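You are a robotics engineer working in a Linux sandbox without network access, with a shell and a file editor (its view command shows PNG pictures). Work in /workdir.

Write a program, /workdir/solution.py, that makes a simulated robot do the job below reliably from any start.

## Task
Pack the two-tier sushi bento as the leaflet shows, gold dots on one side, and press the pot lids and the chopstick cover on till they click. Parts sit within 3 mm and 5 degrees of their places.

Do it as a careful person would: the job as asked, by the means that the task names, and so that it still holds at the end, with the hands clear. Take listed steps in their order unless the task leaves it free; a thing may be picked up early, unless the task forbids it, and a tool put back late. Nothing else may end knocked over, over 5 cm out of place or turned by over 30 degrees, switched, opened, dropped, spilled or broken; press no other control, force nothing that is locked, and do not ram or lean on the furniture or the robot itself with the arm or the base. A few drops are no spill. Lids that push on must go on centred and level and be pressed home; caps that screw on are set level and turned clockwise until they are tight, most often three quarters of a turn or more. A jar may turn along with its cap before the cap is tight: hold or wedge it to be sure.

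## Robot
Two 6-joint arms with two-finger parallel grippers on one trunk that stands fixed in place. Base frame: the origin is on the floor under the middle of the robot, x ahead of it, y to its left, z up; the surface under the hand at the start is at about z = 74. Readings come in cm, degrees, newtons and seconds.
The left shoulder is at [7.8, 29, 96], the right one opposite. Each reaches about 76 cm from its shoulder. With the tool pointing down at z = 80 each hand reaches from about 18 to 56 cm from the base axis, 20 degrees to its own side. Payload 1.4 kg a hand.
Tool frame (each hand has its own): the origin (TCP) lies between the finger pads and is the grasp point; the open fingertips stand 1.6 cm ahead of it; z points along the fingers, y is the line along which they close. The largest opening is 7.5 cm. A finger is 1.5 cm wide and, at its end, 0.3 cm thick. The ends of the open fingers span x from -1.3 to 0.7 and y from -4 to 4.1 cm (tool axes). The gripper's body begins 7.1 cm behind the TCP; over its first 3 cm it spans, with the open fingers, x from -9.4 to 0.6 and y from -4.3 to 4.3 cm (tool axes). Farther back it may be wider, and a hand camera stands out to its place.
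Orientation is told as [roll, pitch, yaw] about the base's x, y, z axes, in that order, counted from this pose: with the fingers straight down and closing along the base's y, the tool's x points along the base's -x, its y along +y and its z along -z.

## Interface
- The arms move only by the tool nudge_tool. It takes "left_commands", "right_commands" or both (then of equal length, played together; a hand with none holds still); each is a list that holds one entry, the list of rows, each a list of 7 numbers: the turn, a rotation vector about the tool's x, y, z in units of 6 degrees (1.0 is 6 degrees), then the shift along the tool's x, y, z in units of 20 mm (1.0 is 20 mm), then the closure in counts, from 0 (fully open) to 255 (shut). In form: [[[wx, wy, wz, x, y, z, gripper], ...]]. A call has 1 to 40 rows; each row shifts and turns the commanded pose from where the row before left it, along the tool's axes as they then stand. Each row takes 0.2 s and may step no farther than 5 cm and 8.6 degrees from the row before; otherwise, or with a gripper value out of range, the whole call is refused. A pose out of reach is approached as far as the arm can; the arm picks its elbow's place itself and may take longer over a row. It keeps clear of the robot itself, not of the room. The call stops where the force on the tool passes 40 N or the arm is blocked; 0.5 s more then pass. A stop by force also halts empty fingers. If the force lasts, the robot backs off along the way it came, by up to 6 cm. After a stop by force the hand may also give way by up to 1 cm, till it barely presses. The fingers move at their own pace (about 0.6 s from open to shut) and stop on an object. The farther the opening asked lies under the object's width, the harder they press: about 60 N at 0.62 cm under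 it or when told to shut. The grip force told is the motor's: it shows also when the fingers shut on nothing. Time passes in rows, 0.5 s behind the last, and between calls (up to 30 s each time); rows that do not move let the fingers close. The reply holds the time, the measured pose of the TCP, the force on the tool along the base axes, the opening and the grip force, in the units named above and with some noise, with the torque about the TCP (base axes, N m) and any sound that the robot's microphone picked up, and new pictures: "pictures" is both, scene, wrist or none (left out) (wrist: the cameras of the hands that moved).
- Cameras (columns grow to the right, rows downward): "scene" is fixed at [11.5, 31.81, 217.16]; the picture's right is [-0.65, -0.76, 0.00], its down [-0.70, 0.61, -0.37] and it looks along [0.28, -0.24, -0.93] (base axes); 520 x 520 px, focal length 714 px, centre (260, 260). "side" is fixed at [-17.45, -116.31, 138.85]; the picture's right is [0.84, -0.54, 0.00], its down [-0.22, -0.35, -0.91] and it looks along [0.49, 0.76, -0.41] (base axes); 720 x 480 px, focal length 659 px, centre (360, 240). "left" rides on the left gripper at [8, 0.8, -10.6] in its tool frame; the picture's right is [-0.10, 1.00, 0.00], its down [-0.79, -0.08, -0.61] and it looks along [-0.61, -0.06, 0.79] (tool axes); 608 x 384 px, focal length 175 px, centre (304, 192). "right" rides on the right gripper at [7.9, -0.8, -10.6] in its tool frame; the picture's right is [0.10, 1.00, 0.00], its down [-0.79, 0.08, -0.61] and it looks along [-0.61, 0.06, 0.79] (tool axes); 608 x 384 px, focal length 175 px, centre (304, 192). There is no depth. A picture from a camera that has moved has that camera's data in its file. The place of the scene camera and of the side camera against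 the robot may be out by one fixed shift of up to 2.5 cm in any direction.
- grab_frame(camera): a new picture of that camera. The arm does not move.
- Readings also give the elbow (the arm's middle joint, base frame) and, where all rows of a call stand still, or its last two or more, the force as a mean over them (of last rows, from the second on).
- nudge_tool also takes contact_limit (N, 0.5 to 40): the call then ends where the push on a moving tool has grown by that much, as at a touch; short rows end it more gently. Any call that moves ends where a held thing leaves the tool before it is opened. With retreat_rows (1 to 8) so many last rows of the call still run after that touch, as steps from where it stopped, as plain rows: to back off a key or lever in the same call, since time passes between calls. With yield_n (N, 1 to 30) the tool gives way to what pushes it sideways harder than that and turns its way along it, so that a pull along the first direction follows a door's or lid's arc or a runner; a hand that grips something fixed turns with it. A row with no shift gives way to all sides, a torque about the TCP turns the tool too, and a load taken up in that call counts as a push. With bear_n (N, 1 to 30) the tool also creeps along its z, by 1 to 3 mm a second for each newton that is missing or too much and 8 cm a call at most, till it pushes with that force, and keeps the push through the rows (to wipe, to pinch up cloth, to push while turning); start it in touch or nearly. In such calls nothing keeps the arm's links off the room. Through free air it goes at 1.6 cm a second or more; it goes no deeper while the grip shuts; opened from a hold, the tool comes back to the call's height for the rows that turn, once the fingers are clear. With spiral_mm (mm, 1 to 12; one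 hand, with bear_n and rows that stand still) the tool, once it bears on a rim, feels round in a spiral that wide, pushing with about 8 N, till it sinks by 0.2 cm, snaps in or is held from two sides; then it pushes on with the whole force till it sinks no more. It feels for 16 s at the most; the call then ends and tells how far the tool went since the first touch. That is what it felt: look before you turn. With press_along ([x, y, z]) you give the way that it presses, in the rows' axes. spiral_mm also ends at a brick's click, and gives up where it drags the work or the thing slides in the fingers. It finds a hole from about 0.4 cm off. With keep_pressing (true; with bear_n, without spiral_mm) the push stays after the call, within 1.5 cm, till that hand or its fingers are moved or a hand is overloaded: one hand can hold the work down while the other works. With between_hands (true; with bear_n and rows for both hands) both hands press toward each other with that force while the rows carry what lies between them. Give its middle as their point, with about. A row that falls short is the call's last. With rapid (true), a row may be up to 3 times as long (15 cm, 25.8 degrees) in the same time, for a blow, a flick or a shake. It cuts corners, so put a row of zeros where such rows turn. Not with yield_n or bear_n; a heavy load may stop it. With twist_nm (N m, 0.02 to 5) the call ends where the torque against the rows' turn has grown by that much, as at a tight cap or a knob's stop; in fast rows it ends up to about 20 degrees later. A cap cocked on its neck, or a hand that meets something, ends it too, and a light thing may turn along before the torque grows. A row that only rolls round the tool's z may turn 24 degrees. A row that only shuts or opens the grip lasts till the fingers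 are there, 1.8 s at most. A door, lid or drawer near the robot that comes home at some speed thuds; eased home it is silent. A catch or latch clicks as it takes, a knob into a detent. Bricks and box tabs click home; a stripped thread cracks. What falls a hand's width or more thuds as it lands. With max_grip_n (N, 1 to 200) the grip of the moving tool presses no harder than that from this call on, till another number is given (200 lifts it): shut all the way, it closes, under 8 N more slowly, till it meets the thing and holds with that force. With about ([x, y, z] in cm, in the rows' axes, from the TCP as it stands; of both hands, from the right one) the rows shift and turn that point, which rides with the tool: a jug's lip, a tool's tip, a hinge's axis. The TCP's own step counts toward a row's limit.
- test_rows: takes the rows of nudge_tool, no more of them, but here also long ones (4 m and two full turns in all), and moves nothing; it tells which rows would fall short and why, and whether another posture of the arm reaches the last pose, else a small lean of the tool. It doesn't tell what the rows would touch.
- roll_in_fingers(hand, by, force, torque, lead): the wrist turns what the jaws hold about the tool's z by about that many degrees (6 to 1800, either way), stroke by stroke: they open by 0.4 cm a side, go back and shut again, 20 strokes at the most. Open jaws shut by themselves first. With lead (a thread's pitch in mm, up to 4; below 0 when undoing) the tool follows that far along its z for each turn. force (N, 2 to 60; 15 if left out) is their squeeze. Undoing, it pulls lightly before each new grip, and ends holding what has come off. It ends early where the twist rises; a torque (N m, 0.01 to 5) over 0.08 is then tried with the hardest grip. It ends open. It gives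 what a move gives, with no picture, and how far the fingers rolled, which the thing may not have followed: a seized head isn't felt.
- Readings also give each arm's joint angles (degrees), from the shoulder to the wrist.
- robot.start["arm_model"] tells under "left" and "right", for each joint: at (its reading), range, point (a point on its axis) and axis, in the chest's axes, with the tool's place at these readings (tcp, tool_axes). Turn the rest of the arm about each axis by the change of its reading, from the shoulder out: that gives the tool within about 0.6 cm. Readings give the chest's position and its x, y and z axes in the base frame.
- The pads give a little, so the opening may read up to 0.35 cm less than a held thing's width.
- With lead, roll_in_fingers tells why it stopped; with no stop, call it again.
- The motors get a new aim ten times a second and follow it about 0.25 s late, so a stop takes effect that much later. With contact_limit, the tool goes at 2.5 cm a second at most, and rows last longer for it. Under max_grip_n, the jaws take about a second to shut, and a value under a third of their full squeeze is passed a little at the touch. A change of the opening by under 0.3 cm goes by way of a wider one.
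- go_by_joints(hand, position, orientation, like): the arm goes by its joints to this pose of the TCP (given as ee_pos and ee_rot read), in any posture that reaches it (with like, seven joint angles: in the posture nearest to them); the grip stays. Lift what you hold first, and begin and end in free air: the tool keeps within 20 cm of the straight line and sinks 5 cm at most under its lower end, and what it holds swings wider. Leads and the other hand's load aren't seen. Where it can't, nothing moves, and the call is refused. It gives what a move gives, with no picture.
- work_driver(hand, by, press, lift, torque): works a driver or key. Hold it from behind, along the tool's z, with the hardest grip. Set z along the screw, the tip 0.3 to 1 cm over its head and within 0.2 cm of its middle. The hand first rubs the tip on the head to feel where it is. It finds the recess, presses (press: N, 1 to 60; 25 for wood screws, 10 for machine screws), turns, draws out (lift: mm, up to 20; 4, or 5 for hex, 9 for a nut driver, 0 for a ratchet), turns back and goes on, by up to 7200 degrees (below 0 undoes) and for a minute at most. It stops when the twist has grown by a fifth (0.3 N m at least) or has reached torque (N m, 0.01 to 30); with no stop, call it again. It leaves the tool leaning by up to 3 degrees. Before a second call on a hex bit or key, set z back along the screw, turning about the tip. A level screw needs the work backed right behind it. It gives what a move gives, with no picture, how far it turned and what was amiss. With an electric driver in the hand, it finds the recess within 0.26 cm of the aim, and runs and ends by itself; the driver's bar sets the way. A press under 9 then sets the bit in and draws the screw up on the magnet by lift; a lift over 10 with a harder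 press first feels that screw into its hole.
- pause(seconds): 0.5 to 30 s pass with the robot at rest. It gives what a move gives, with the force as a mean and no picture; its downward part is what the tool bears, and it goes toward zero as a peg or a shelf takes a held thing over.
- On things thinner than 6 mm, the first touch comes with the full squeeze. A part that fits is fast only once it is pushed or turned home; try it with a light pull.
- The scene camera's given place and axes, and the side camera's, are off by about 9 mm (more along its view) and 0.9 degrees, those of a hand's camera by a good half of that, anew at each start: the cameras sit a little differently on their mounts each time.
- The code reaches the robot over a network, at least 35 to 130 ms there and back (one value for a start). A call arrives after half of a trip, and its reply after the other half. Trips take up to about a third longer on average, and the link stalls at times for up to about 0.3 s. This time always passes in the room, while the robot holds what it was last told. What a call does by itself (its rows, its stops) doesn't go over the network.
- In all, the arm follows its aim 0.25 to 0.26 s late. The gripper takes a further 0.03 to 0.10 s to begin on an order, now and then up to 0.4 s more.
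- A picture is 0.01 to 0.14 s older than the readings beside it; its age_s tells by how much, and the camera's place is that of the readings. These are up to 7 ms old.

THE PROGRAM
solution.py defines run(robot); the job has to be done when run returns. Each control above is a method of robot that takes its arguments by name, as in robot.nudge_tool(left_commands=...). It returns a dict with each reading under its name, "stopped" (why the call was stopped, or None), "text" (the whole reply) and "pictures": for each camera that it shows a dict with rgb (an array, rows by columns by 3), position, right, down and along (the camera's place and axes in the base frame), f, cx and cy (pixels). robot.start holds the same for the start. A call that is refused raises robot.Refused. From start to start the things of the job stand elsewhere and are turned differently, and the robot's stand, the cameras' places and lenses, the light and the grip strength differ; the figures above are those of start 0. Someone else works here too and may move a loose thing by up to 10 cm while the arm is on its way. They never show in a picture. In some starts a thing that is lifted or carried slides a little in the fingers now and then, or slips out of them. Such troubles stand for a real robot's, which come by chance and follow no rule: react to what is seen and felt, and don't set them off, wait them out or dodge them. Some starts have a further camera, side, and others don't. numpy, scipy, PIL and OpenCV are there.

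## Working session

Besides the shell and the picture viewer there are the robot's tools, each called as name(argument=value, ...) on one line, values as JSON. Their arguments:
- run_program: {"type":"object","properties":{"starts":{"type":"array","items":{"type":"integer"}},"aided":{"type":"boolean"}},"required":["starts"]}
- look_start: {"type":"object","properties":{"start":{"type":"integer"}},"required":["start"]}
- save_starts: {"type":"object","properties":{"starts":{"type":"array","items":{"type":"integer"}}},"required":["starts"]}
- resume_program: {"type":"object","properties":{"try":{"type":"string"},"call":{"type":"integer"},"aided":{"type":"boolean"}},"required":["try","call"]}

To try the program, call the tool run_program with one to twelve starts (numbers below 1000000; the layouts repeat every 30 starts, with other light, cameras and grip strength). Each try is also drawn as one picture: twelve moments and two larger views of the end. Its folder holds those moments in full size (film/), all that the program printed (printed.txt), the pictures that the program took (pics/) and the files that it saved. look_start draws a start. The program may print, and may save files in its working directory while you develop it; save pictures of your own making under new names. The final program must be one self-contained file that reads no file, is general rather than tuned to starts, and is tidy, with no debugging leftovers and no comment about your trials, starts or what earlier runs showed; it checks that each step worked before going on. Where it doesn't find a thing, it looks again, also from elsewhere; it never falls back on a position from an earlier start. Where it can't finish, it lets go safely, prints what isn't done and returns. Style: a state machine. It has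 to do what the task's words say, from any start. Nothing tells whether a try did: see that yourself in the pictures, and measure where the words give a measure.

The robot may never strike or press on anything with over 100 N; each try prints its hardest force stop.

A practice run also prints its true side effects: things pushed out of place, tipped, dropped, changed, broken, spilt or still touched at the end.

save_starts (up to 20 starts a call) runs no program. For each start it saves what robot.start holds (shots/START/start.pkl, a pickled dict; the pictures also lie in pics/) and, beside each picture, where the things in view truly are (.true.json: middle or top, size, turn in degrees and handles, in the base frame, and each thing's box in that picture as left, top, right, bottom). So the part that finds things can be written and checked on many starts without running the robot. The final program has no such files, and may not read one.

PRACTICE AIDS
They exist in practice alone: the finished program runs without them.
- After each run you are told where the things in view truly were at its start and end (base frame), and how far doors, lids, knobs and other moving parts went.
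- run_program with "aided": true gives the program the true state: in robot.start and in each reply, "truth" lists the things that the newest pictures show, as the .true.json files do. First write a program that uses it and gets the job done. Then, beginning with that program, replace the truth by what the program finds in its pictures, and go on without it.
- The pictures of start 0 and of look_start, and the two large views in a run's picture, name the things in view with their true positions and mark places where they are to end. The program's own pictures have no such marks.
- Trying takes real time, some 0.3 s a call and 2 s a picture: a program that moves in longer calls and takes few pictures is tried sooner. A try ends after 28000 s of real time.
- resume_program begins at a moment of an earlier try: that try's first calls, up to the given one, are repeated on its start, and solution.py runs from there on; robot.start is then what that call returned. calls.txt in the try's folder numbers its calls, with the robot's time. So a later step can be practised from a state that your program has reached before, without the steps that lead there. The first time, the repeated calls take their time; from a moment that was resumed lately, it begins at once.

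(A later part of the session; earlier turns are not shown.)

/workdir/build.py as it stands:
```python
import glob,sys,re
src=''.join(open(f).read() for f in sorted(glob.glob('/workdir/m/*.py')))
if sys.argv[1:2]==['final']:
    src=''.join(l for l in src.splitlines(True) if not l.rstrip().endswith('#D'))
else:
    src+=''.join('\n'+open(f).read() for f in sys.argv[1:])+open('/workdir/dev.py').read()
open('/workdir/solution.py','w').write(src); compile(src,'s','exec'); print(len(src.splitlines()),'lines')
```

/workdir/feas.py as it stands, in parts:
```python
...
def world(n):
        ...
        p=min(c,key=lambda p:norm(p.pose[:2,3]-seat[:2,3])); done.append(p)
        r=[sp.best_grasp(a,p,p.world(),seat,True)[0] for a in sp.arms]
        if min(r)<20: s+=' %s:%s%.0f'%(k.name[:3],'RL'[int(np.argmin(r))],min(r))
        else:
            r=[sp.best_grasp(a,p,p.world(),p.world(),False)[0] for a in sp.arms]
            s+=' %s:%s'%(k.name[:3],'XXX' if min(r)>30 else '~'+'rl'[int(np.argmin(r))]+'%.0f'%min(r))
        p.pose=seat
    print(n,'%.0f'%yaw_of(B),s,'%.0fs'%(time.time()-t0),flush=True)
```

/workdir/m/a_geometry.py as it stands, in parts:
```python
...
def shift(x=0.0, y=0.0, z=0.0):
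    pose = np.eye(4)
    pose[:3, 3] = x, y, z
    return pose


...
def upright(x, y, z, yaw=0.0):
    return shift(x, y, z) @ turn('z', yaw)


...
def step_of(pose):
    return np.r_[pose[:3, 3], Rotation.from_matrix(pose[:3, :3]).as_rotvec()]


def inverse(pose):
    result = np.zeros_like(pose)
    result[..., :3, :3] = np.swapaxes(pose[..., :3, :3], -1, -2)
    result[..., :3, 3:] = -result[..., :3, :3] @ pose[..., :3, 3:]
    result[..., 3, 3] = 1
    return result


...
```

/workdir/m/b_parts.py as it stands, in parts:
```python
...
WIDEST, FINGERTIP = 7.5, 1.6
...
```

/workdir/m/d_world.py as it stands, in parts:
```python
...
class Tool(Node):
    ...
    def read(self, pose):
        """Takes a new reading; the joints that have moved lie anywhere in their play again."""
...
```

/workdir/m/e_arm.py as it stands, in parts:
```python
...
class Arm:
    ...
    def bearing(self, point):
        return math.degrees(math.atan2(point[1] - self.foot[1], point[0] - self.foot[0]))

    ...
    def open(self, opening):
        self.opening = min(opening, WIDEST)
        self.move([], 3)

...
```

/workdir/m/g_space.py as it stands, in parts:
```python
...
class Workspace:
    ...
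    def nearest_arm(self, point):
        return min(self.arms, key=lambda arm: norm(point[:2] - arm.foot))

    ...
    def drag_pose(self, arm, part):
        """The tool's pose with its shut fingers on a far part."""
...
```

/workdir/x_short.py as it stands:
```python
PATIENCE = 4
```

```bash
cd /workdir && export OMP_NUM_THREADS=1 && sed -i 's/sp.best_grasp(a,p,p.world(),seat,True)/sp.best_grasp(a,p,None,seat,True)/; s/sp.best_grasp(a,p,p.world(),p.world(),False)/sp.best_grasp(a,p,None,p.world(),False)/' feas.py && python - <<'E'
import re
s=open('feas.py').read()
s=s.replace("s+=' %s:%s'%(k.name[:3],'XXX' if min(r)>30 else '~'+'rl'[int(np.argmin(r))]+'%.0f'%min(r))","""s+=' %s:%s'%(k.name[:3],'XXX' if min(r)>30 else '~'+'rl'[int(np.argmin(r))]+'%.0f'%min(r))
            if min(r)>30:
                try:
                    a=sp.nearest_arm(p.world()[:3,3]); t=sp.drag_pose(a,p); s+='(drag %.1f)'%step_of(inverse(upright(*p.world()[:3,3],a.bearing(p.world()[:3,3])))@t@shift(z=FINGERTIP))[0]
                except Trouble as e: s+='(NODRAG)'""")
open('feas.py','w').write(s)
E
python build.py x_short.py && cat lib.py | head -30 && (timeout 550 python feas.py 1 13 15 21 9 18 0 16 > f1.txt & timeout 550 python feas.py 17 2 14 26 27 12 4 7 > f2.txt; wait); cat f1.txt f2.txt
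```

```text
2346 lines
import glob,time,pickle,json
from util import load,truth,save,pics,grid,gam,rlog,S7
import numpy as np
np.set_printoptions(suppress=True,linewidth=220,precision=2)
def log(*a): pass
snap=log
exec(compile(''.join(open(f).read() for f in sorted(glob.glob('/workdir/m/*.py'))),'all','exec'))
TK={'black bento tier':BLACK_TIER,'red bento tier':RED_TIER,'bento divider':DIVIDER,'carrot maki':MAKI['carrot'],'avocado maki':MAKI['avocado'],'cabbage maki':MAKI['cabbage'],'rice paper roll':ROLL,'rice ball':BALL,'peanut sauce pot':PEANUT_POT,'chilli sauce pot':CHILLI_POT,'bento lid':LID}
def campose(p):
    T=shift(*p['position']); T[:3,:3]=Rotation.from_matrix(np.array([p['right'],p['down'],p['along']]).T).as_matrix(); return T
PAL=dict(table=(110,80,50),black=(0,0,0),glare=(70,70,120),red=(220,0,0),pink=(255,130,130),green=(0,140,0),nori=(0,70,70),rice=(255,255,150),sheen=(150,120,110),cream=(200,255,220),white=(255,255,255),gold=(255,200,0),bamboo=(0,200,255),carrot=(255,120,0),avocado=(140,255,0),cabbage=(255,0,255))
def classimg(v): return sum(v.shows((n,))[...,None]*np.float32(PAL[n]) for n in COLOURS)
def toolpose(o,h):
    T=shift(*o[h+'_ee_pos']); T[:3,:3]=Rotation.from_euler('xyz',o[h+'_ee_rot'],degrees=True).as_matrix()@DOWN[:3,:3]; return T
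FEET={'left':(6,30),'right':(6,-30)}
def overlay(model,view,camera,parts=None,s=2,blocks=False):
    im=cv2.resize(gam(np.clip(view.rgb,0,255),.8),None,fx=s,fy=s,interpolation=cv2.INTER_CUBIC); view.pose=camera.world()
    cs,_=cv2.findContours((view.clear<.5).astype(np.uint8),cv2.RETR_LIST,cv2.CHAIN_APPROX_SIMPLE); cv2.polylines(im,[c*s for c in cs],True,(0,0,255),1)
    for p in parts or model.parts:
        rel=inverse(view.pose)@p.world()
        if blocks:
            for b in p.kind.blocks:
                for e in b.edges:
                    X=place(rel,e)
                    if X[:,2].min()>1: cv2.polylines(im,[(np.clip((view.pixels(X)+.5)*s-.5,-9999,9999)*16).astype(np.int32)],False,(0,255,255),1,cv2.LINE_AA,4)
            continue
        for o in p.kind.outlines:
            P,A=outline_points(view,o,rel)
            if len(P)<3: continue
            P=P[model.visible(p,view.pose[:3,3],place(p.world(),P))]; X=place(rel,P)
1 -87  div:R9 div:R5 car:XXX(drag 1.3) car:L11 avo:R2 avo:~l1 cab:~l4 cab:~l2 red:R1 div:R3 chi:R1 pea:R1 ric:R2 ric:R0 lid:R3 2s
13 -94  div:R0 div:R0 car:R3 car:R5 avo:R1 avo:R6 cab:R1 cab:XXX(drag 1.3) red:R1 div:R0 chi:XXX(drag 2.1) pea:R1 ric:R1 ric:R1 lid:R3 1s
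15 -86  div:R2 div:R1 car:~l5 car:L5 avo:R1 avo:L11 cab:R2 cab:XXX(drag 1.3) red:R1 div:R0 chi:R1 pea:R6 ric:R1 ric:R1 lid:R3 2s
21 -95  div:R0 div:R0 car:R1 car:~l4 avo:R3 avo:~l0 cab:R5 cab:~l1 red:R1 div:R0 chi:XXX(drag 2.1) pea:R0 ric:R4 ric:R1 lid:R3 2s
9 -93  div:R0 div:R0 car:R1 car:R5 avo:R1 avo:R1 cab:~r3 cab:R1 red:R1 div:R0 chi:R2 pea:~r3 ric:~r11 ric:R1 lid:R3 2s
18 -91  div:L10 div:R6 car:R10 car:R10 avo:R3 avo:~l5 cab:~l1 cab:~l0 red:R1 div:R3 chi:R1 pea:R0 ric:~l11 ric:~l1 lid:R4 2s
0 -85  div:L3 div:L12 car:R2 car:L1 avo:~l4 avo:L4 cab:R11 cab:L11 red:R1 div:R11 chi:R10 pea:R0 ric:~l3 ric:~l1 lid:R3 2s
16 -88  div:R11 div:R6 car:R5 car:R1 avo:R1 avo:~l1 cab:R1 cab:~l6 red:R1 div:R3 chi:R10 pea:R1 ric:~l1 ric:R1 lid:R3 2s
17 -94  div:R0 div:R0 car:R1 car:XXX(drag 1.3) avo:R10 avo:~l2 cab:R5 cab:R3 red:~r3 div:R0 chi:R1 pea:R0 ric:~r3 ric:R1 lid:R3 2s
2 -90  div:R1 div:R1 car:R1 car:R3 avo:~l4 avo:~l0 cab:~r5 cab:R11 red:R2 div:R0 chi:~r3 pea:R1 ric:R2 ric:R1 lid:R3 1s
14 -86  div:R1 div:R0 car:R5 car:~l4 avo:R3 avo:~l0 cab:R1 cab:R1 red:R1 div:R0 chi:R0 pea:R0 ric:R1 ric:R1 lid:R3 2s
26 -87  div:R0 div:R0 car:R1 car:~r4 avo:R1 avo:R1 cab:R1 cab:R11 red:R6 div:R0 chi:R0 pea:R1 ric:R2 ric:R2 lid:R3 2s
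27 -84  div:L1 div:R2 car:L1 car:L2 avo:L2 avo:L1 cab:R1 cab:R1 red:R1 div:~l6 chi:R0 pea:R2 ric:L2 ric:R1 lid:R3 2s
12 -90  div:R2 div:R2 car:L1 car:L0 avo:R2 avo:L5 cab:R2 cab:R1 red:R1 div:R1 chi:R0 pea:R0 ric:R1 ric:~r3 lid:R3 1s
4 -92  div:R2 div:R2 car:R0 car:L2 avo:R0 avo:L6 cab:R10 cab:~l0 red:R1 div:R2 chi:R0 pea:R2 ric:~l4 ric:L9 lid:R3 1s
7 -91  div:L5 div:R3 car:R0 car:L3 avo:L10 avo:R6 cab:R6 cab:R1 red:R1 div:R3 chi:R0 pea:R0 ric:~l6 ric:L9 lid:R3 2s
```

run_program(starts=[1,13,21,15,0,19,23,6,9,18], aided=true)

```text
start 1: the program ran to its end; ended at 896 s after 473 calls; force stops 0; side effects: none; picture: runs/023_start1/film.png
truly, at the start (base frame, cm): black bento tier middle [52.4, -19.8, 76.1], turned -87.0 degrees; red bento tier middle [61.4, -43.2, 76.4], turned -88.0 degrees; bento divider middle [38.0, 20.6, 75.9], turned -90.0 degrees; bento divider middle [41.2, 20.6, 75.9], turned -90.0 degrees; bento divider middle [44.4, 20.6, 75.9], turned -90.0 degrees; carrot maki middle [77.8, 9.6, 75.3], turned 16.0 degrees; carrot maki middle [55.6, 31.5, 75.3], turned -49.0 degrees; avocado maki middle [50.1, 4.1, 75.8], turned 178.0 degrees; avocado maki middle [60.7, 9.3, 75.9], turned 47.0 degrees; cabbage maki middle [69.5, 29.2, 75.3], turned -71.0 degrees; cabbage maki middle [73.2, 15.5, 75.3], turned 90.0 degrees; rice paper roll middle [40.9, 8.6, 75.5], turned 89.0 degrees; rice ball middle [38.9, -4.3, 75.8], turned 166.0 degrees; peanut sauce pot middle [34.0, -59.0, 75.1], turned 57.0 degrees; chilli sauce pot middle [44.1, -62.6, 75.1], turned -35.0 degrees; bento lid middle [42.8, -43.0, 75.2], turned -92.0 degrees
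truly, at the end (base frame, cm): black bento tier middle [50.9, -19.7, 76.1], turned -83.0 degrees; red bento tier middle [61.4, -43.2, 76.4], turned -88.0 degrees; bento divider middle [37.7, 20.6, 75.9], turned -90.0 degrees; bento divider middle [50.6, -16.5, 75.9], turned -174.0 degrees; bento divider middle [51.3, -22.9, 75.9], turned -173.0 degrees; carrot maki middle [76.0, 10.0, 75.3], turned 10.0 degrees; carrot maki middle [55.6, 31.5, 75.3], turned -49.0 degrees; avocado maki middle [50.1, 4.1, 75.8], turned 178.0 degrees; avocado maki middle [60.7, 9.3, 75.9], turned 47.0 degrees; cabbage maki middle [69.5, 29.2, 75.3], turned -71.0 degrees; cabbage maki middle [73.2, 15.5, 75.3], turned 90.0 degrees; rice paper roll middle [40.9, 8.6, 75.5], turned 89.0 degrees; rice ball middle [38.9, -4.3, 75.8], turned 166.0 degrees; peanut sauce pot middle [34.0, -59.0, 75.1], turned 57.0 degrees; chilli sauce pot middle [44.1, -62.6, 75.1], turned -35.0 degrees; bento lid middle [42.8, -43.0, 75.2], turned -92.0 degrees
Not done: carrot maki, carrot maki, avocado maki, avocado maki, cabbage maki, cabbage maki, red tier, divider, chilli pot, peanut pot, pot lid, pot lid, rice paper roll, rice ball, lid, chopstick, chopstick, chopstick cover
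Because the carrot maki does not come nearer

start 13: the program ran to its end; ended at 1456 s after 806 calls; force stops 0; side effects: none; picture: runs/023_start13/film.png
truly, at the start (base frame, cm): black bento tier middle [47.4, -27.0, 76.1], turned -94.0 degrees; red bento tier middle [58.5, -51.3, 76.4], turned -79.0 degrees; bento divider middle [32.8, 11.0, 75.9], turned -90.0 degrees; bento divider middle [36.0, 11.0, 75.9], turned -90.0 degrees; bento divider middle [39.2, 11.0, 75.9], turned -90.0 degrees; carrot maki middle [45.2, 14.8, 75.6], turned 76.0 degrees; carrot maki middle [60.2, -8.4, 75.9], turned -30.0 degrees; avocado maki middle [59.5, -1.4, 75.9], turned 81.0 degrees; avocado maki middle [53.6, -8.5, 75.9], turned 44.0 degrees; cabbage maki middle [76.0, 5.4, 75.3], turned 22.0 degrees; cabbage maki middle [29.1, -5.0, 75.3], turned -171.0 degrees; rice paper roll middle [28.2, 3.9, 75.5], turned 180.0 degrees; rice ball middle [40.9, -8.4, 75.7], turned -69.0 degrees; peanut sauce pot middle [31.1, -65.9, 75.1], turned -44.0 degrees; chilli sauce pot middle [68.2, -68.5, 75.1], turned 161.0 degrees; bento lid middle [41.6, -49.6, 75.2], turned -90.0 degrees
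truly, at the end (base frame, cm): black bento tier middle [47.4, -27.0, 76.1], turned -94.0 degrees; red bento tier middle [58.5, -51.3, 76.4], turned -79.0 degrees; bento divider middle [32.4, 11.0, 76.0], turned -91.0 degrees; bento divider middle [47.6, -23.8, 75.9], turned 176.0 degrees; bento divider middle [47.2, -30.2, 75.9], turned 177.0 degrees; carrot maki middle [45.1, -20.5, 75.7], turned 117.0 degrees; carrot maki middle [50.5, -20.9, 75.7], turned 24.0 degrees; avocado maki middle [44.6, -27.0, 75.7], turned 141.0 degrees; avocado maki middle [50.2, -27.1, 75.7], turned -55.0 degrees; cabbage maki middle [72.8, 6.3, 75.3], turned 10.0 degrees; cabbage maki middle [49.9, -33.6, 75.7], turned 49.0 degrees; rice paper roll middle [28.2, 3.9, 75.5], turned 180.0 degrees; rice ball middle [40.9, -8.4, 75.7], turned -69.0 degrees; peanut sauce pot middle [31.1, -65.9, 75.1], turned -44.0 degrees; chilli sauce pot middle [68.2, -68.5, 75.1], turned 161.0 degrees; bento lid middle [41.6, -49.6, 75.2], turned -90.0 degrees
Not done: cabbage maki, red tier, divider, chilli pot, peanut pot, pot lid, pot lid, rice paper roll, rice ball, lid, chopstick, chopstick, chopstick cover
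Because the cabbage maki does not come nearer

start 21: the program ran to its end; ended at 3025 s after 1779 calls; force stops 0; side effects: none; picture: runs/023_start21/film.png
truly, at the start (base frame, cm): black bento tier middle [46.9, -23.3, 76.1], turned -95.0 degrees; red bento tier middle [56.2, -46.9, 76.4], turned -89.0 degrees; bento divider middle [32.1, 12.5, 75.9], turned -94.0 degrees; bento divider middle [35.3, 12.3, 75.9], turned -94.0 degrees; bento divider middle [38.4, 12.1, 75.9], turned -94.0 degrees; carrot maki middle [71.4, 6.9, 75.3], turned -83.0 degrees; carrot maki middle [39.5, -6.0, 75.8], turned 122.0 degrees; avocado maki middle [61.3, -9.6, 75.6], turned 28.0 degrees; avocado maki middle [51.2, 24.4, 75.3], turned -102.0 degrees; cabbage maki middle [59.0, 0.1, 75.9], turned 129.0 degrees; cabbage maki middle [60.6, 23.5, 75.3], turned -150.0 degrees; rice paper roll middle [48.1, 12.3, 76.1], turned 137.0 degrees; rice ball middle [32.5, -2.5, 75.5], turned 55.0 degrees; peanut sauce pot middle [28.6, -56.5, 75.1], turned 63.0 degrees; chilli sauce pot middle [66.3, -70.1, 75.1], turned -157.0 degrees; bento lid middle [39.9, -49.1, 75.2], turned -88.0 degrees
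truly, at the end (base frame, cm): black bento tier middle [47.0, -23.3, 76.1], turned -95.0 degrees; red bento tier middle [47.1, -23.3, 80.0], turned -95.0 degrees; bento divider middle [46.9, -26.5, 80.1], turned 175.0 degrees; bento divider middle [47.2, -20.1, 75.9], turned 174.0 degrees; bento divider middle [46.6, -26.5, 75.9], turned 174.0 degrees; carrot maki middle [44.9, -16.6, 75.7], turned -60.0 degrees; carrot maki middle [50.3, -17.2, 75.7], turned -178.0 degrees; avocado maki middle [49.7, -23.6, 75.7], turned 113.0 degrees; avocado maki middle [44.3, -23.0, 75.7], turned -97.0 degrees; cabbage maki middle [49.2, -29.9, 75.7], turned 155.0 degrees; cabbage maki middle [43.5, -29.4, 75.7], turned -147.0 degrees; rice paper roll middle [47.4, -17.1, 80.1], turned 85.0 degrees; rice ball middle [47.0, -22.6, 79.9], turned -95.0 degrees; peanut sauce pot middle [43.7, -29.6, 79.7], turned -169.0 degrees; chilli sauce pot middle [49.3, -30.2, 79.7], turned -24.0 degrees; bento lid middle [47.1, -23.4, 83.0], turned 85.0 degrees
Not done: chopstick cover
Because the chopstick cover is out of reach

start 15: the program ran to its end; ended at 2520 s after 1546 calls; force stops 0; side effects: none; picture: runs/023_start15/film.png
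truly, at the start (base frame, cm): black bento tier middle [46.1, -21.1, 76.1], turned -86.0 degrees; red bento tier middle [57.0, -44.0, 76.4], turned -90.0 degrees; bento divider middle [30.5, 15.3, 75.9], turned -83.0 degrees; bento divider middle [33.7, 15.7, 75.9], turned -83.0 degrees; bento divider middle [36.9, 16.1, 75.9], turned -83.0 degrees; carrot maki middle [70.1, 2.4, 75.3], turned 15.0 degrees; carrot maki middle [59.4, 10.9, 75.7], turned -67.0 degrees; avocado maki middle [34.2, -7.8, 75.3], turned -13.0 degrees; avocado maki middle [48.9, 24.1, 75.9], turned 44.0 degrees; cabbage maki middle [76.1, 9.1, 75.3], turned -148.0 degrees; cabbage maki middle [43.9, 10.5, 75.9], turned -179.0 degrees; rice paper roll middle [45.7, -2.6, 75.9], turned 8.0 degrees; rice ball middle [33.9, 3.1, 75.8], turned 65.0 degrees; peanut sauce pot middle [50.0, -70.1, 75.1], turned -118.0 degrees; chilli sauce pot middle [28.9, -48.4, 75.1], turned -108.0 degrees; bento lid middle [41.0, -46.7, 75.2], turned -85.0 degrees
truly, at the end (base frame, cm): black bento tier middle [46.1, -21.1, 76.1], turned -86.0 degrees; red bento tier middle [46.2, -21.2, 80.0], turned -86.0 degrees; bento divider middle [46.5, -24.4, 80.1], turned -176.0 degrees; bento divider middle [45.8, -18.0, 75.9], turned -176.0 degrees; bento divider middle [46.3, -24.3, 75.9], turned -175.0 degrees; carrot maki middle [48.3, -14.5, 75.7], turned 50.0 degrees; carrot maki middle [42.9, -14.9, 75.7], turned -23.0 degrees; avocado maki middle [49.0, -21.0, 75.7], turned 56.0 degrees; avocado maki middle [43.3, -21.3, 75.7], turned 64.0 degrees; cabbage maki middle [43.8, -27.8, 75.7], turned -140.0 degrees; cabbage maki middle [49.3, -27.2, 75.7], turned 51.0 degrees; rice paper roll middle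 [45.7, -2.6, 75.9], turned 8.0 degrees; rice ball middle [33.9, 3.1, 75.8], turned 65.0 degrees; peanut sauce pot middle [44.0, -27.9, 79.7], turned -22.0 degrees; chilli sauce pot middle [49.6, -27.4, 79.7], turned 33.0 degrees; bento lid middle [41.0, -46.7, 75.2], turned -85.0 degrees
Not done: pot lid, pot lid, rice paper roll, rice ball, lid, chopstick, chopstick, chopstick cover
Because the pot lid is out of reach

start 0: the program ran to its end; ended at 2838 s after 1699 calls; force stops 0; side effects: none; picture: runs/023_start0/film.png
truly, at the start (base frame, cm): black bento tier middle [50.7, -9.5, 76.1], turned -85.0 degrees; red bento tier middle [61.1, -32.9, 76.4], turned -90.0 degrees; bento divider middle [39.4, 24.3, 75.9], turned -81.0 degrees; bento divider middle [42.6, 24.8, 75.9], turned -81.0 degrees; bento divider middle [45.7, 25.3, 75.9], turned -81.0 degrees; carrot maki middle [36.9, 11.5, 75.7], turned 100.0 degrees; carrot maki middle [57.5, 40.9, 75.3], turned 12.0 degrees; avocado maki middle [68.9, 4.6, 75.8], turned -159.0 degrees; avocado maki middle [56.5, 11.7, 75.9], turned 31.0 degrees; cabbage maki middle [60.4, 5.1, 75.9], turned 78.0 degrees; cabbage maki middle [43.2, 40.2, 75.3], turned 171.0 degrees; rice paper roll middle [65.9, 12.6, 76.1], turned -65.0 degrees; rice ball middle [46.1, 9.1, 75.7], turned 106.0 degrees; peanut sauce pot middle [34.2, -35.3, 75.1], turned 86.0 degrees; chilli sauce pot middle [65.1, -51.9, 75.1], turned -126.0 degrees; bento lid middle [44.7, -31.7, 75.2], turned -90.0 degrees
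truly, at the end (base frame, cm): black bento tier middle [50.7, -9.4, 76.1], turned -85.0 degrees; red bento tier middle [50.6, -9.3, 80.0], turned -85.0 degrees; bento divider middle [50.8, -12.5, 80.1], turned -176.0 degrees; bento divider middle [51.0, -12.7, 75.9], turned 5.0 degrees; bento divider middle [50.4, -5.8, 75.9], turned 8.0 degrees; carrot maki middle [52.9, -2.9, 75.7], turned 27.0 degrees; carrot maki middle [47.4, -3.0, 75.7], turned -85.0 degrees; avocado maki middle [53.4, -9.0, 75.7], turned -147.0 degrees; avocado maki middle [47.9, -9.7, 75.7], turned 65.0 degrees; cabbage maki middle [54.0, -15.5, 75.7], turned -79.0 degrees; cabbage maki middle [48.4, -16.1, 75.7], turned 156.0 degrees; rice paper roll middle [50.1, -3.1, 80.1], turned -87.0 degrees; rice ball middle [50.3, -8.7, 79.9], turned -84.0 degrees; peanut sauce pot middle [48.3, -16.1, 79.7], turned -179.0 degrees; chilli sauce pot middle [53.9, -15.7, 79.7], turned -30.0 degrees; bento lid middle [50.7, -9.3, 83.0], turned 94.0 degrees
Not done: chopstick cover
Because the chopstick cover is out of reach

start 19: the program ran to its end; ended at 2689 s after 1674 calls; force stops 0; side effects: none; picture: runs/023_start19/film.png
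truly, at the start (base frame, cm): black bento tier middle [37.2, -24.0, 76.1], turned -90.0 degrees; red bento tier middle [48.6, -50.8, 76.4], turned -107.0 degrees; bento divider middle [21.9, 13.9, 75.9], turned -74.0 degrees; bento divider middle [25.0, 14.7, 75.9], turned -74.0 degrees; bento divider middle [28.1, 15.6, 75.9], turned -74.0 degrees; carrot maki middle [61.7, 10.6, 75.3], turned -128.0 degrees; carrot maki middle [44.0, 11.8, 75.9], turned -100.0 degrees; avocado maki middle [26.5, -4.6, 75.8], turned -96.0 degrees; avocado maki middle [36.5, 21.9, 75.3], turned -66.0 degrees; cabbage maki middle [44.4, 21.7, 75.3], turned 149.0 degrees; cabbage maki middle [60.8, 0.2, 75.3], turned 147.0 degrees; rice paper roll middle [38.0, -8.7, 76.1], turned -71.0 degrees; rice ball middle [35.1, 6.2, 75.7], turned 109.0 degrees; peanut sauce pot middle [22.5, -72.4, 75.1], turned -172.0 degrees; chilli sauce pot middle [46.4, -69.2, 75.1], turned 29.0 degrees; bento lid middle [29.5, -49.0, 75.2], turned -90.0 degrees
truly, at the end (base frame, cm): black bento tier middle [37.3, -23.9, 76.1], turned -90.0 degrees; red bento tier middle [37.4, -23.8, 80.0], turned -90.0 degrees; bento divider middle [37.5, -27.1, 80.1], turned -180.0 degrees; bento divider middle [37.3, -27.2, 75.9], turned 180.0 degrees; bento divider middle [37.3, -20.7, 75.9], turned -180.0 degrees; carrot maki middle [34.6, -17.3, 75.7], turned -133.0 degrees; carrot maki middle [40.2, -17.5, 75.7], turned -52.0 degrees; avocado maki middle [40.0, -24.0, 75.7], turned -93.0 degrees; avocado maki middle [34.7, -23.9, 75.7], turned -32.0 degrees; cabbage maki middle [34.6, -30.3, 75.7], turned 158.0 degrees; cabbage maki middle [40.1, -30.3, 75.7], turned -156.0 degrees; rice paper roll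 middle [37.3, -17.5, 80.1], turned -90.0 degrees; rice ball middle [37.4, -23.2, 79.9], turned -91.0 degrees; peanut sauce pot middle [34.7, -30.2, 79.7], turned -37.0 degrees; chilli sauce pot middle [40.3, -30.4, 79.7], turned 146.0 degrees; bento lid middle [37.5, -23.9, 83.0], turned 90.0 degrees

start 23: the program ran to its end; ended at 2561 s after 1655 calls; force stops 0; side effects: none; picture: runs/023_start23/film.png
truly, at the start (base frame, cm): black bento tier middle [42.8, -11.0, 76.1], turned -80.0 degrees; red bento tier middle [52.0, -34.0, 76.4], turned -90.0 degrees; bento divider middle [27.6, 29.5, 75.9], turned -89.0 degrees; bento divider middle [30.8, 29.5, 75.9], turned -89.0 degrees; bento divider middle [34.0, 29.6, 75.9], turned -89.0 degrees; carrot maki middle [23.7, 13.8, 75.3], turned 117.0 degrees; carrot maki middle [65.2, 35.2, 75.3], turned 10.0 degrees; avocado maki middle [48.9, 21.7, 75.9], turned 94.0 degrees; avocado maki middle [63.3, 15.3, 75.3], turned 149.0 degrees; cabbage maki middle [59.3, 27.4, 75.7], turned -103.0 degrees; cabbage maki middle [45.3, 37.9, 75.3], turned -98.0 degrees; rice paper roll middle [46.6, 13.9, 76.1], turned -92.0 degrees; rice ball middle [37.1, 12.0, 75.6], turned -170.0 degrees; peanut sauce pot middle [30.0, -59.1, 75.1], turned -19.0 degrees; chilli sauce pot middle [40.0, -43.7, 75.1], turned 70.0 degrees; bento lid middle [32.1, -31.8, 75.2], turned -4.0 degrees
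truly, at the end (base frame, cm): black bento tier middle [42.6, -11.1, 76.1], turned -80.0 degrees; red bento tier middle [42.5, -11.0, 80.0], turned -80.0 degrees; bento divider middle [43.0, -14.2, 80.1], turned -171.0 degrees; bento divider middle [42.0, -7.9, 75.9], turned 9.0 degrees; bento divider middle [43.1, -14.2, 75.9], turned -171.0 degrees; carrot maki middle [44.3, -4.3, 75.7], turned 110.0 degrees; carrot maki middle [38.8, -5.0, 75.7], turned -85.0 degrees; avocado maki middle [40.0, -11.5, 75.7], turned 26.0 degrees; avocado maki middle [45.3, -10.5, 75.7], turned 96.0 degrees; cabbage maki middle [46.4, -17.2, 75.7], turned -105.0 degrees; cabbage maki middle [40.9, -17.9, 75.7], turned -120.0 degrees; rice paper roll middle [41.3, -5.0, 80.1], turned -80.0 degrees; rice ball middle [42.2, -10.5, 79.9], turned -79.0 degrees; peanut sauce pot middle [40.8, -17.8, 79.7], turned 113.0 degrees; chilli sauce pot middle [46.4, -16.8, 79.7], turned -175.0 degrees; bento lid middle [42.6, -10.9, 83.0], turned 100.0 degrees

start 6: the program ran to its end; ended at 867 s after 646 calls; force stops 0; side effects: none; picture: runs/023_start6/film.png
truly, at the start (base frame, cm): black bento tier middle [42.5, -15.1, 76.1], turned -84.0 degrees; red bento tier middle [55.8, -51.9, 76.4], turned 107.0 degrees; bento divider middle [28.6, 18.6, 75.9], turned -85.0 degrees; bento divider middle [31.7, 18.9, 75.9], turned -85.0 degrees; bento divider middle [34.9, 19.1, 75.9], turned -85.0 degrees; carrot maki middle [21.7, 2.8, 75.3], turned -60.0 degrees; carrot maki middle [34.7, 1.4, 75.8], turned 101.0 degrees; avocado maki middle [61.9, 24.9, 75.3], turned -35.0 degrees; avocado maki middle [28.9, 34.1, 75.3], turned -46.0 degrees; cabbage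 maki middle [48.8, 24.6, 75.9], turned -90.0 degrees; cabbage maki middle [71.4, 15.3, 75.3], turned 105.0 degrees; rice paper roll middle [57.6, 0.3, 75.9], turned -137.0 degrees; rice ball middle [49.1, 33.6, 75.3], turned -150.0 degrees; peanut sauce pot middle [22.5, -35.9, 75.1], turned 14.0 degrees; chilli sauce pot middle [26.4, -55.7, 75.1], turned 62.0 degrees; bento lid middle [33.7, -41.5, 75.2], turned -89.0 degrees
truly, at the end (base frame, cm): black bento tier middle [36.8, -16.5, 76.1], turned -85.0 degrees; red bento tier middle [55.8, -51.9, 76.4], turned 107.0 degrees; bento divider middle [28.5, 18.6, 75.9], turned -86.0 degrees; bento divider middle [31.6, 17.4, 75.9], turned -86.0 degrees; bento divider middle [34.9, 19.1, 75.9], turned -86.0 degrees; carrot maki middle [21.7, 2.8, 75.3], turned -60.0 degrees; carrot maki middle [34.7, 1.4, 75.8], turned 101.0 degrees; avocado maki middle [61.9, 24.9, 75.3], turned -35.0 degrees; avocado maki middle [28.9, 34.1, 75.3], turned -46.0 degrees; cabbage maki middle [48.8, 24.6, 75.9], turned -90.0 degrees; cabbage maki middle [71.4, 15.3, 75.3], turned 105.0 degrees; rice paper roll middle [57.6, 0.3, 75.9], turned -137.0 degrees; rice ball middle [49.1, 33.6, 75.3], turned -150.0 degrees; peanut sauce pot middle [22.5, -35.9, 75.1], turned 14.0 degrees; chilli sauce pot middle [26.4, -55.7, 75.1], turned 62.0 degrees; bento lid middle [33.7, -41.5, 75.2], turned -89.0 degrees
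Not done: divider, divider, carrot maki, carrot maki, avocado maki, avocado maki, cabbage maki, cabbage maki, red tier, divider, chilli pot, peanut pot, pot lid, pot lid, rice paper roll, rice ball, lid, chopstick, chopstick, chopstick cover
Because the divider does not go in

start 9: the program ran to its end; ended at 1323 s after 780 calls; force stops 0; side effects: none; picture: runs/023_start9/film.png
truly, at the start (base frame, cm): black bento tier middle [46.7, -28.2, 76.1], turned -93.0 degrees; red bento tier middle [56.0, -54.4, 76.4], turned -85.0 degrees; bento divider middle [32.0, 9.6, 75.9], turned -81.0 degrees; bento divider middle [35.2, 10.1, 75.9], turned -81.0 degrees; bento divider middle [38.3, 10.6, 75.9], turned -81.0 degrees; carrot maki middle [44.8, -11.2, 75.3], turned 138.0 degrees; carrot maki middle [44.9, 15.1, 75.3], turned 137.0 degrees; avocado maki middle [28.1, -15.2, 75.3], turned 3.0 degrees; avocado maki middle [44.0, -3.0, 75.3], turned 77.0 degrees; cabbage maki middle [45.8, 6.7, 75.3], turned 6.0 degrees; cabbage maki middle [66.4, -1.5, 75.7], turned 5.0 degrees; rice paper roll middle [73.8, -1.5, 75.5], turned 32.0 degrees; rice ball middle [31.6, -5.9, 75.7], turned -63.0 degrees; peanut sauce pot middle [42.8, -86.2, 75.1], turned 110.0 degrees; chilli sauce pot middle [42.7, -74.9, 75.1], turned -142.0 degrees; bento lid middle [36.9, -54.3, 75.2], turned -83.0 degrees
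truly, at the end (base frame, cm): black bento tier middle [49.4, -26.7, 76.1], turned -90.0 degrees; red bento tier middle [56.0, -54.4, 76.4], turned -85.0 degrees; bento divider middle [31.6, 9.4, 75.9], turned -79.0 degrees; bento divider middle [49.4, -29.9, 75.9], turned -180.0 degrees; bento divider middle [49.4, -23.5, 75.9], turned -180.0 degrees; carrot maki middle [52.3, -20.2, 75.7], turned -165.0 degrees; carrot maki middle [46.7, -20.3, 75.7], turned -178.0 degrees; avocado maki middle [52.2, -26.8, 75.7], turned 47.0 degrees; avocado maki middle [46.7, -26.8, 75.7], turned 92.0 degrees; cabbage maki middle [52.3, -33.2, 75.7], turned 59.0 degrees; cabbage maki middle [66.4, -1.5, 75.7], turned 5.0 degrees; rice paper roll middle [73.8, -1.5, 75.5], turned 32.0 degrees; rice ball middle [31.6, -5.9, 75.7], turned -63.0 degrees; peanut sauce pot middle [42.8, -86.2, 75.1], turned 110.0 degrees; chilli sauce pot middle [42.7, -74.9, 75.1], turned -142.0 degrees; bento lid middle [36.9, -54.3, 75.2], turned -83.0 degrees
CRASH (self.troubles[self.index]) % 3 == 0 and self.part.kind is not DIVIDER
                                                        ^^^^^^^^^^^^^^
AttributeError: 'NoneType' object has no attribute 'kind'

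start 18: the program ran to its end; ended at 1809 s after 1108 calls; force stops 0; side effects: none; picture: runs/023_start18/film.png
truly, at the start (base frame, cm): black bento tier middle [54.5, -13.9, 76.1], turned -91.0 degrees; red bento tier middle [58.3, -42.8, 76.4], turned -94.0 degrees; bento divider middle [39.0, 20.1, 75.9], turned -88.0 degrees; bento divider middle [42.2, 20.3, 75.9], turned -88.0 degrees; bento divider middle [45.4, 20.4, 75.9], turned -88.0 degrees; carrot maki middle [61.8, 0.4, 75.9], turned -43.0 degrees; carrot maki middle [52.9, 13.3, 75.9], turned -66.0 degrees; avocado maki middle [53.5, 4.6, 75.9], turned -180.0 degrees; avocado maki middle [74.6, 22.1, 75.3], turned 50.0 degrees; cabbage maki middle [56.2, 35.0, 75.3], turned -126.0 degrees; cabbage maki middle [57.2, 21.3, 75.9], turned 148.0 degrees; rice paper roll middle [77.1, 13.1, 75.5], turned -173.0 degrees; rice ball middle [41.4, 8.2, 75.8], turned 50.0 degrees; peanut sauce pot middle [42.1, -64.8, 75.1], turned -41.0 degrees; chilli sauce pot middle [40.8, -57.8, 75.1], turned 96.0 degrees; bento lid middle [40.1, -38.3, 75.2], turned -97.0 degrees
truly, at the end (base frame, cm): black bento tier middle [54.2, -14.0, 76.1], turned -91.0 degrees; red bento tier middle [54.3, -13.9, 80.0], turned -91.0 degrees; bento divider middle [38.1, 19.7, 75.9], turned -83.0 degrees; bento divider middle [54.3, -10.7, 75.9], turned 179.0 degrees; bento divider middle [54.2, -17.2, 75.9], turned 179.0 degrees; carrot maki middle [57.1, -7.6, 75.7], turned 4.0 degrees; carrot maki middle [51.6, -7.5, 75.7], turned -23.0 degrees; avocado maki middle [57.1, -13.9, 75.7], turned -159.0 degrees; avocado maki middle [51.5, -13.9, 75.7], turned 65.0 degrees; cabbage maki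 middle [51.2, -20.5, 75.7], turned -118.0 degrees; cabbage maki middle [56.9, -20.4, 75.7], turned 164.0 degrees; rice paper roll middle [77.1, 13.1, 75.5], turned -173.0 degrees; rice ball middle [41.4, 8.2, 75.8], turned 50.0 degrees; peanut sauce pot middle [42.1, -64.8, 75.1], turned -41.0 degrees; chilli sauce pot middle [40.8, -57.8, 75.1], turned 96.0 degrees; bento lid middle [40.1, -38.3, 75.2], turned -97.0 degrees
CRASH (self.troubles[self.index]) % 3 == 0 and self.part.kind is not DIVIDER
                                                        ^^^^^^^^^^^^^^
AttributeError: 'NoneType' object has no attribute 'kind'
```

```bash
cd /workdir && for s in 1 13 21 15 0 19 23 6 9 18; do echo "== $s"; grep -h "TROUBLE" runs/023_start$s/log.txt | cut -c1-110 | head -12; done; cat lg.py
```

```text
== 1
 298 TROUBLE the carrot maki does not come nearer
 333 TROUBLE the carrot maki does not come nearer
 399 TROUBLE the carrot maki does not come nearer
 437 TROUBLE the carrot maki does not come nearer
 472 TROUBLE the carrot maki does not come nearer
== 13
 368 TROUBLE the avocado maki is not where it was
 597 TROUBLE the cabbage maki does not come nearer
 635 TROUBLE the cabbage maki does not come nearer
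 705 TROUBLE the cabbage maki does not come nearer
 771 TROUBLE the cabbage maki does not come nearer
 805 TROUBLE the cabbage maki does not come nearer
== 21
 530 TROUBLE the avocado maki meets something on its way down
1750 TROUBLE the chopstick cover is out of reach
1757 TROUBLE the chopstick cover is out of reach
1764 TROUBLE the chopstick cover is out of reach
1771 TROUBLE the chopstick cover is out of reach
1778 TROUBLE the chopstick cover is out of reach
== 15
 179 TROUBLE the divider does not go in
 291 TROUBLE the divider does not go in
1006 TROUBLE the cabbage maki does not come nearer
1049 TROUBLE the cabbage maki does not come nearer
1089 TROUBLE the cabbage maki does not come nearer
1128 TROUBLE the cabbage maki does not come nearer
1306 TROUBLE the divider is not where it was
1517 TROUBLE the pot lid is out of reach
1524 TROUBLE the pot lid is out of reach
1531 TROUBLE the pot lid is out of reach
1538 TROUBLE the pot lid is out of reach
1545 TROUBLE the pot lid is out of reach
== 0
1670 TROUBLE the chopstick cover is out of reach
1677 TROUBLE the chopstick cover is out of reach
1684 TROUBLE the chopstick cover is out of reach
1691 TROUBLE the chopstick cover is out of reach
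1698 TROUBLE the chopstick cover is out of reach
== 19
1113 TROUBLE the pot lid is not where it was
1119 TROUBLE the pot lid is not where it was
== 23
 823 TROUBLE the right arm stopped: right hand out of reach, approached as far as the arm can
 944 TROUBLE the divider does not go in
1531 TROUBLE the chopstick is not where it was
== 6
 181 TROUBLE the divider does not go in
 311 TROUBLE the divider does not go in
 424 TROUBLE the divider does not go in
 527 TROUBLE the divider does not go in
 626 TROUBLE the divider does not go in
== 9
  43 TROUBLE the divider is not where it was
  47 TROUBLE the divider is not where it was
 555 TROUBLE the cabbage maki is not where it was
 559 TROUBLE the cabbage maki is not where it was
 726 TROUBLE the cabbage maki is not to be found
 753 TROUBLE the cabbage maki is not to be found
 780 TROUBLE the cabbage maki is not to be found
== 18
1071 TROUBLE the divider is not where it was
1075 TROUBLE the divider is not where it was
1108 TROUBLE the divider is not to be found
"""python3 lg.py RUN from to [all]: the log between two calls, without the matches of bystanders"""
import sys,re
run,a,b=sys.argv[1],int(sys.argv[2]),int(sys.argv[3])
f=(f'/tmp/rp/{run[1:]}' if run[0]=='r' else f'/workdir/runs/{run}')+'/log.txt'
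for l in open(f):
    m=re.match(r' *(\d+) ',l)
    if m and a<=int(m[1])<=b:
        if not sys.argv[4:] and (' match ' in l or 'settle' in l): continue
        if ' 0 0.00 chi 0' in l: continue
        print(re.sub(r' +',' ',l.rstrip())[:170])
```

```bash
cd /workdir && python lg.py 023_start1 262 335 | cut -c1-150 | head -90
```

```text
 262 snap 57 ['black tier', 'divider'] [True, True]
 262 TRUTH black tier [0.11 0.08 0.03] yaw -0.5 lean 0.1/0 rel [-0.25 -0.12 0.19]
 262 TRUTH divider [ 0.36 0.2 -0.16] yaw 0.3 lean 0.5/0
 262 CHECK divider [ 0.32 0.05 -0.23 -0.39 0.22 -0.22]
 262 flat [0.15 0.01] 0.15 0.3
 262 TRUTH divider [0.19 0.15 0.07] yaw 0.3 lean 0.2/0 rel [0.07 0.06 0.04]
 262 TRUTH black tier [0.11 0.09 0.03] yaw -0.5 lean 0.1/0
 262 STATE CHOOSE 20 divider real 417
 262 STATE LOCATE 20 carrot maki real 417
 262 route 0.3 0 0
 263 swing right 34 [-85.46 -19.91 104.96 84.65 0.2 0.55] lead [0.11 0.18 0.01]
 263 route 0.3 0 0
 264 swing left 29 [-14.99 63.72 32.85 32.26 -0.73 3.45] lead [-0.03 -0.24 -0.14]
 265 snap 58 ['carrot maki'] [True]
 265 TRUTH carrot maki [ 0.81 -0.11 0.07] yaw 0.0 lean 0.4/0
 265 STATE PLAN 20 carrot maki real 428
 265 route 0.3 0 0
 266 swing left 36 [-84.93 -19.98 105.05 84.53 0.01 0.03] lead [-0.04 0.18 0.03]
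 267 STATE DRAW_NEARER 20 carrot maki real 433
 267 drag [-15.96 89.35 19.2 5.2 -13.92 -92.86] [ 1.11 -0.69 2.84]
 268 route 0.3 0 10
 269 swing left 41 [-15.93 82.27 24.96 6.58 -13.99 -92.61] lead [ 0.06 -0.01 -0.26]
 270 snap 59 ['carrot maki'] [True]
 270 TRUTH carrot maki [ 0.61 -0.1 0.05] yaw -0.0 lean 0.8/0
 272 descend 3.08 aside 0.28 held 0.19 -0.72 [1.6, 0.7, 0.1]
 273 descend 3.78 aside 0.34 held 0.28 0.38 [-0.8, 1.0, 0.0]
 274 descend 2.82 aside 0.22 held 0.13 -0.18 [2.2, -0.3, -0.4]
 275 descend 3.33 aside 0.26 held 0.26 0.92 [2.9, -1.5, -0.5]
 276 descend 2.34 aside 0.14 held 0.12 0.28 [0.4, 0.2, -1.1]
 277 descend 2.08 aside 0.07 held 0.06 0.14 [-1.3, 0.0, 0.2]
 278 descend 1.62 aside 0.04 held 0.05 0.08 [-1.6, -0.3, 1.1]
 279 snap 60 ['carrot maki'] [True]
 279 TRUTH carrot maki [ 0.61 -0.17 0.03] yaw 0.0 lean 0.9/0
 280 descend 1.27 aside 0.07 held 0.09 -0.09 [-1.1, 0.7, 0.6]
 281 descend 0.93 aside 0.01 held 0.03 0.04 [-1.1, 0.4, -0.1]
 282 descend 0.71 aside 0.13 held 0.08 0.25 [-1.1, 0.9, 0.3]
 283 descend 0.27 aside 0.10 held 0.14 0.21 [4.3, -0.9, -1.0]
 284 descend 0.17 aside 0.07 held 0.06 0.29 [2.1, -0.5, 0.6]
 285 descend 0.16 aside 0.06 held 0.11 0.69 [-3.5, 1.3, 1.1]
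 286 descend 0.09 aside 0.24 held 0.34 1.02 [0.1, 0.1, 1.4]
 287 descend 0.13 aside 0.18 held 0.54 1.46 [0.6, -1.0, 0.7]
 289 dragged [78.54 9.28 77.79] (np.float64(0.13454204429875732), np.float64(0.523763080229827)) [-2.6, 0.9, 0.7]
 289 TRUTH carrot maki [ 0.51 -0.07 0.03] yaw 0.0 lean 0.9/0
 290 dragged [78.11 9.57 77.94] (np.float64(0.23063075722100423), np.float64(0.7469879786806501)) [4.6, -2.1, -1.0]
 290 TRUTH carrot maki [ 0.61 -0.07 0.03] yaw 0.0 lean 0.9/0
 291 dragged [77.48 9.56 77.85] (np.float64(0.27420055344163524), np.float64(0.4959526085091568)) [2.5, -0.5, -0.6]
 291 TRUTH carrot maki [ 0.71 -0.17 0.03] yaw 0.0 lean 0.9/0
 292 dragged [76.97 9.76 77.86] (np.float64(0.3333743147766649), np.float64(0.6063743509143649)) [0.9, -0.7, -0.9]
 292 TRUTH carrot maki [ 0.81 -0.17 0.03] yaw 0.0 lean 0.9/0
 294 rise [-0.18 0.08 0.16]
 295 rise [-0.04 0. 2.49]
 296 route 0.3 0 4
 297 swing left 25 [-15.77 74.28 15.68 39.31 -1.24 3.67] lead [ 0.23 0.15 -0.21]
 298 snap 61 ['carrot maki'] [True]
 298 TRUTH carrot maki [ 0.67 -0.04 -0.07] yaw -0.0 lean 0.2/0
 298 TROUBLE the carrot maki does not come nearer
 298 STATE RECOVER 20 carrot maki real 472
 298 route 0.3 0 0
 299 swing left 37 [-85.28 -19.75 104.76 84.68 -0.13 0.37] lead [ 0.13 0.25 -0.03]
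 300 STATE CHOOSE 20 carrot maki real 477
 300 STATE LOCATE 20 carrot maki real 477
 300 route 0.3 0 0
 301 swing left 36 [-15.71 66.74 28.31 33.95 -0.99 3.67] lead [ 0.13 0.09 -0.08]
 302 snap 62 ['carrot maki'] [True]
 302 TRUTH carrot maki [ 0.73 -0.01 -0.1 ] yaw 0.0 lean 0.5/0
 302 STATE PLAN 20 carrot maki real 483
 302 route 0.3 0 0
 303 swing left 36 [-85.23 -19.92 105.12 84.59 -0.16 0.22] lead [0.12 0.14 0.08]
 304 STATE DRAW_NEARER 20 carrot maki real 490
 304 drag [-16.01 88.56 21.38 3.9 -13.93 -92.74] [ 1.05 -0.79 2.84]
 305 route 0.3 0 10
 306 swing left 41 [-16.04 81.32 27.3 4.45 -13.68 -92.72] lead [-0.03 0. -0.68]
 307 snap 63 ['carrot maki'] [True]
 307 TRUTH carrot maki [ 0.54 0.04 -0.03] yaw 0.0 lean 0.7/0
 309 descend 4.05 aside 0.08 held 0.08 -0.02 [-1.7, 1.7, 0.2]
 310 descend 2.70 aside 0.26 held 0.26 -0.94 [0.7, 0.3, 0.8]
 311 descend 3.38 aside 0.24 held 0.02 0.13 [-1.0, 0.9, 1.3]
 312 descend 2.69 aside 0.09 held 0.04 -0.16 [0.2, -1.1, -0.1]
 313 descend 2.17 aside 0.13 held 0.14 -0.12 [-3.8, 1.3, 1.3]
 314 descend 1.88 aside 0.06 held 0.05 0.11 [1.3, -0.8, -0.4]
 315 descend 1.19 aside 0.16 held 0.10 -0.14 [-4.8, 1.7, 1.1]
 316 snap 64 ['carrot maki'] [True]
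 316 TRUTH carrot maki [ 0.52 0.03 -0.03] yaw -0.0 lean 0.7/0
 317 descend 1.16 aside 0.10 held 0.14 0.34 [-1.6, 0.8, 0.8]
 318 descend 0.17 aside 0.16 held 0.04 -0.23 [-0.9, 0.6, -0.3]
 319 descend 0.27 aside 0.09 held 0.06 0.50 [-1.8, 0.1, 1.5]
 320 descend 0.16 aside 0.23 held 0.31 0.84 [1.3, -0.8, 1.1]
 321 descend 0.09 aside 0.15 held 0.49 1.25 [-0.3, 0.8, 0.4]
 322 descend 0.20 aside 0.12 held 0.61 1.76 [3.8, -0.6, 1.4]
 324 dragged [78.34 9.57 77.8 ] (np.float64(0.18357477099012023), np.float64(0.5124121252473657)) [0.2, -0.3, -0.3]
```

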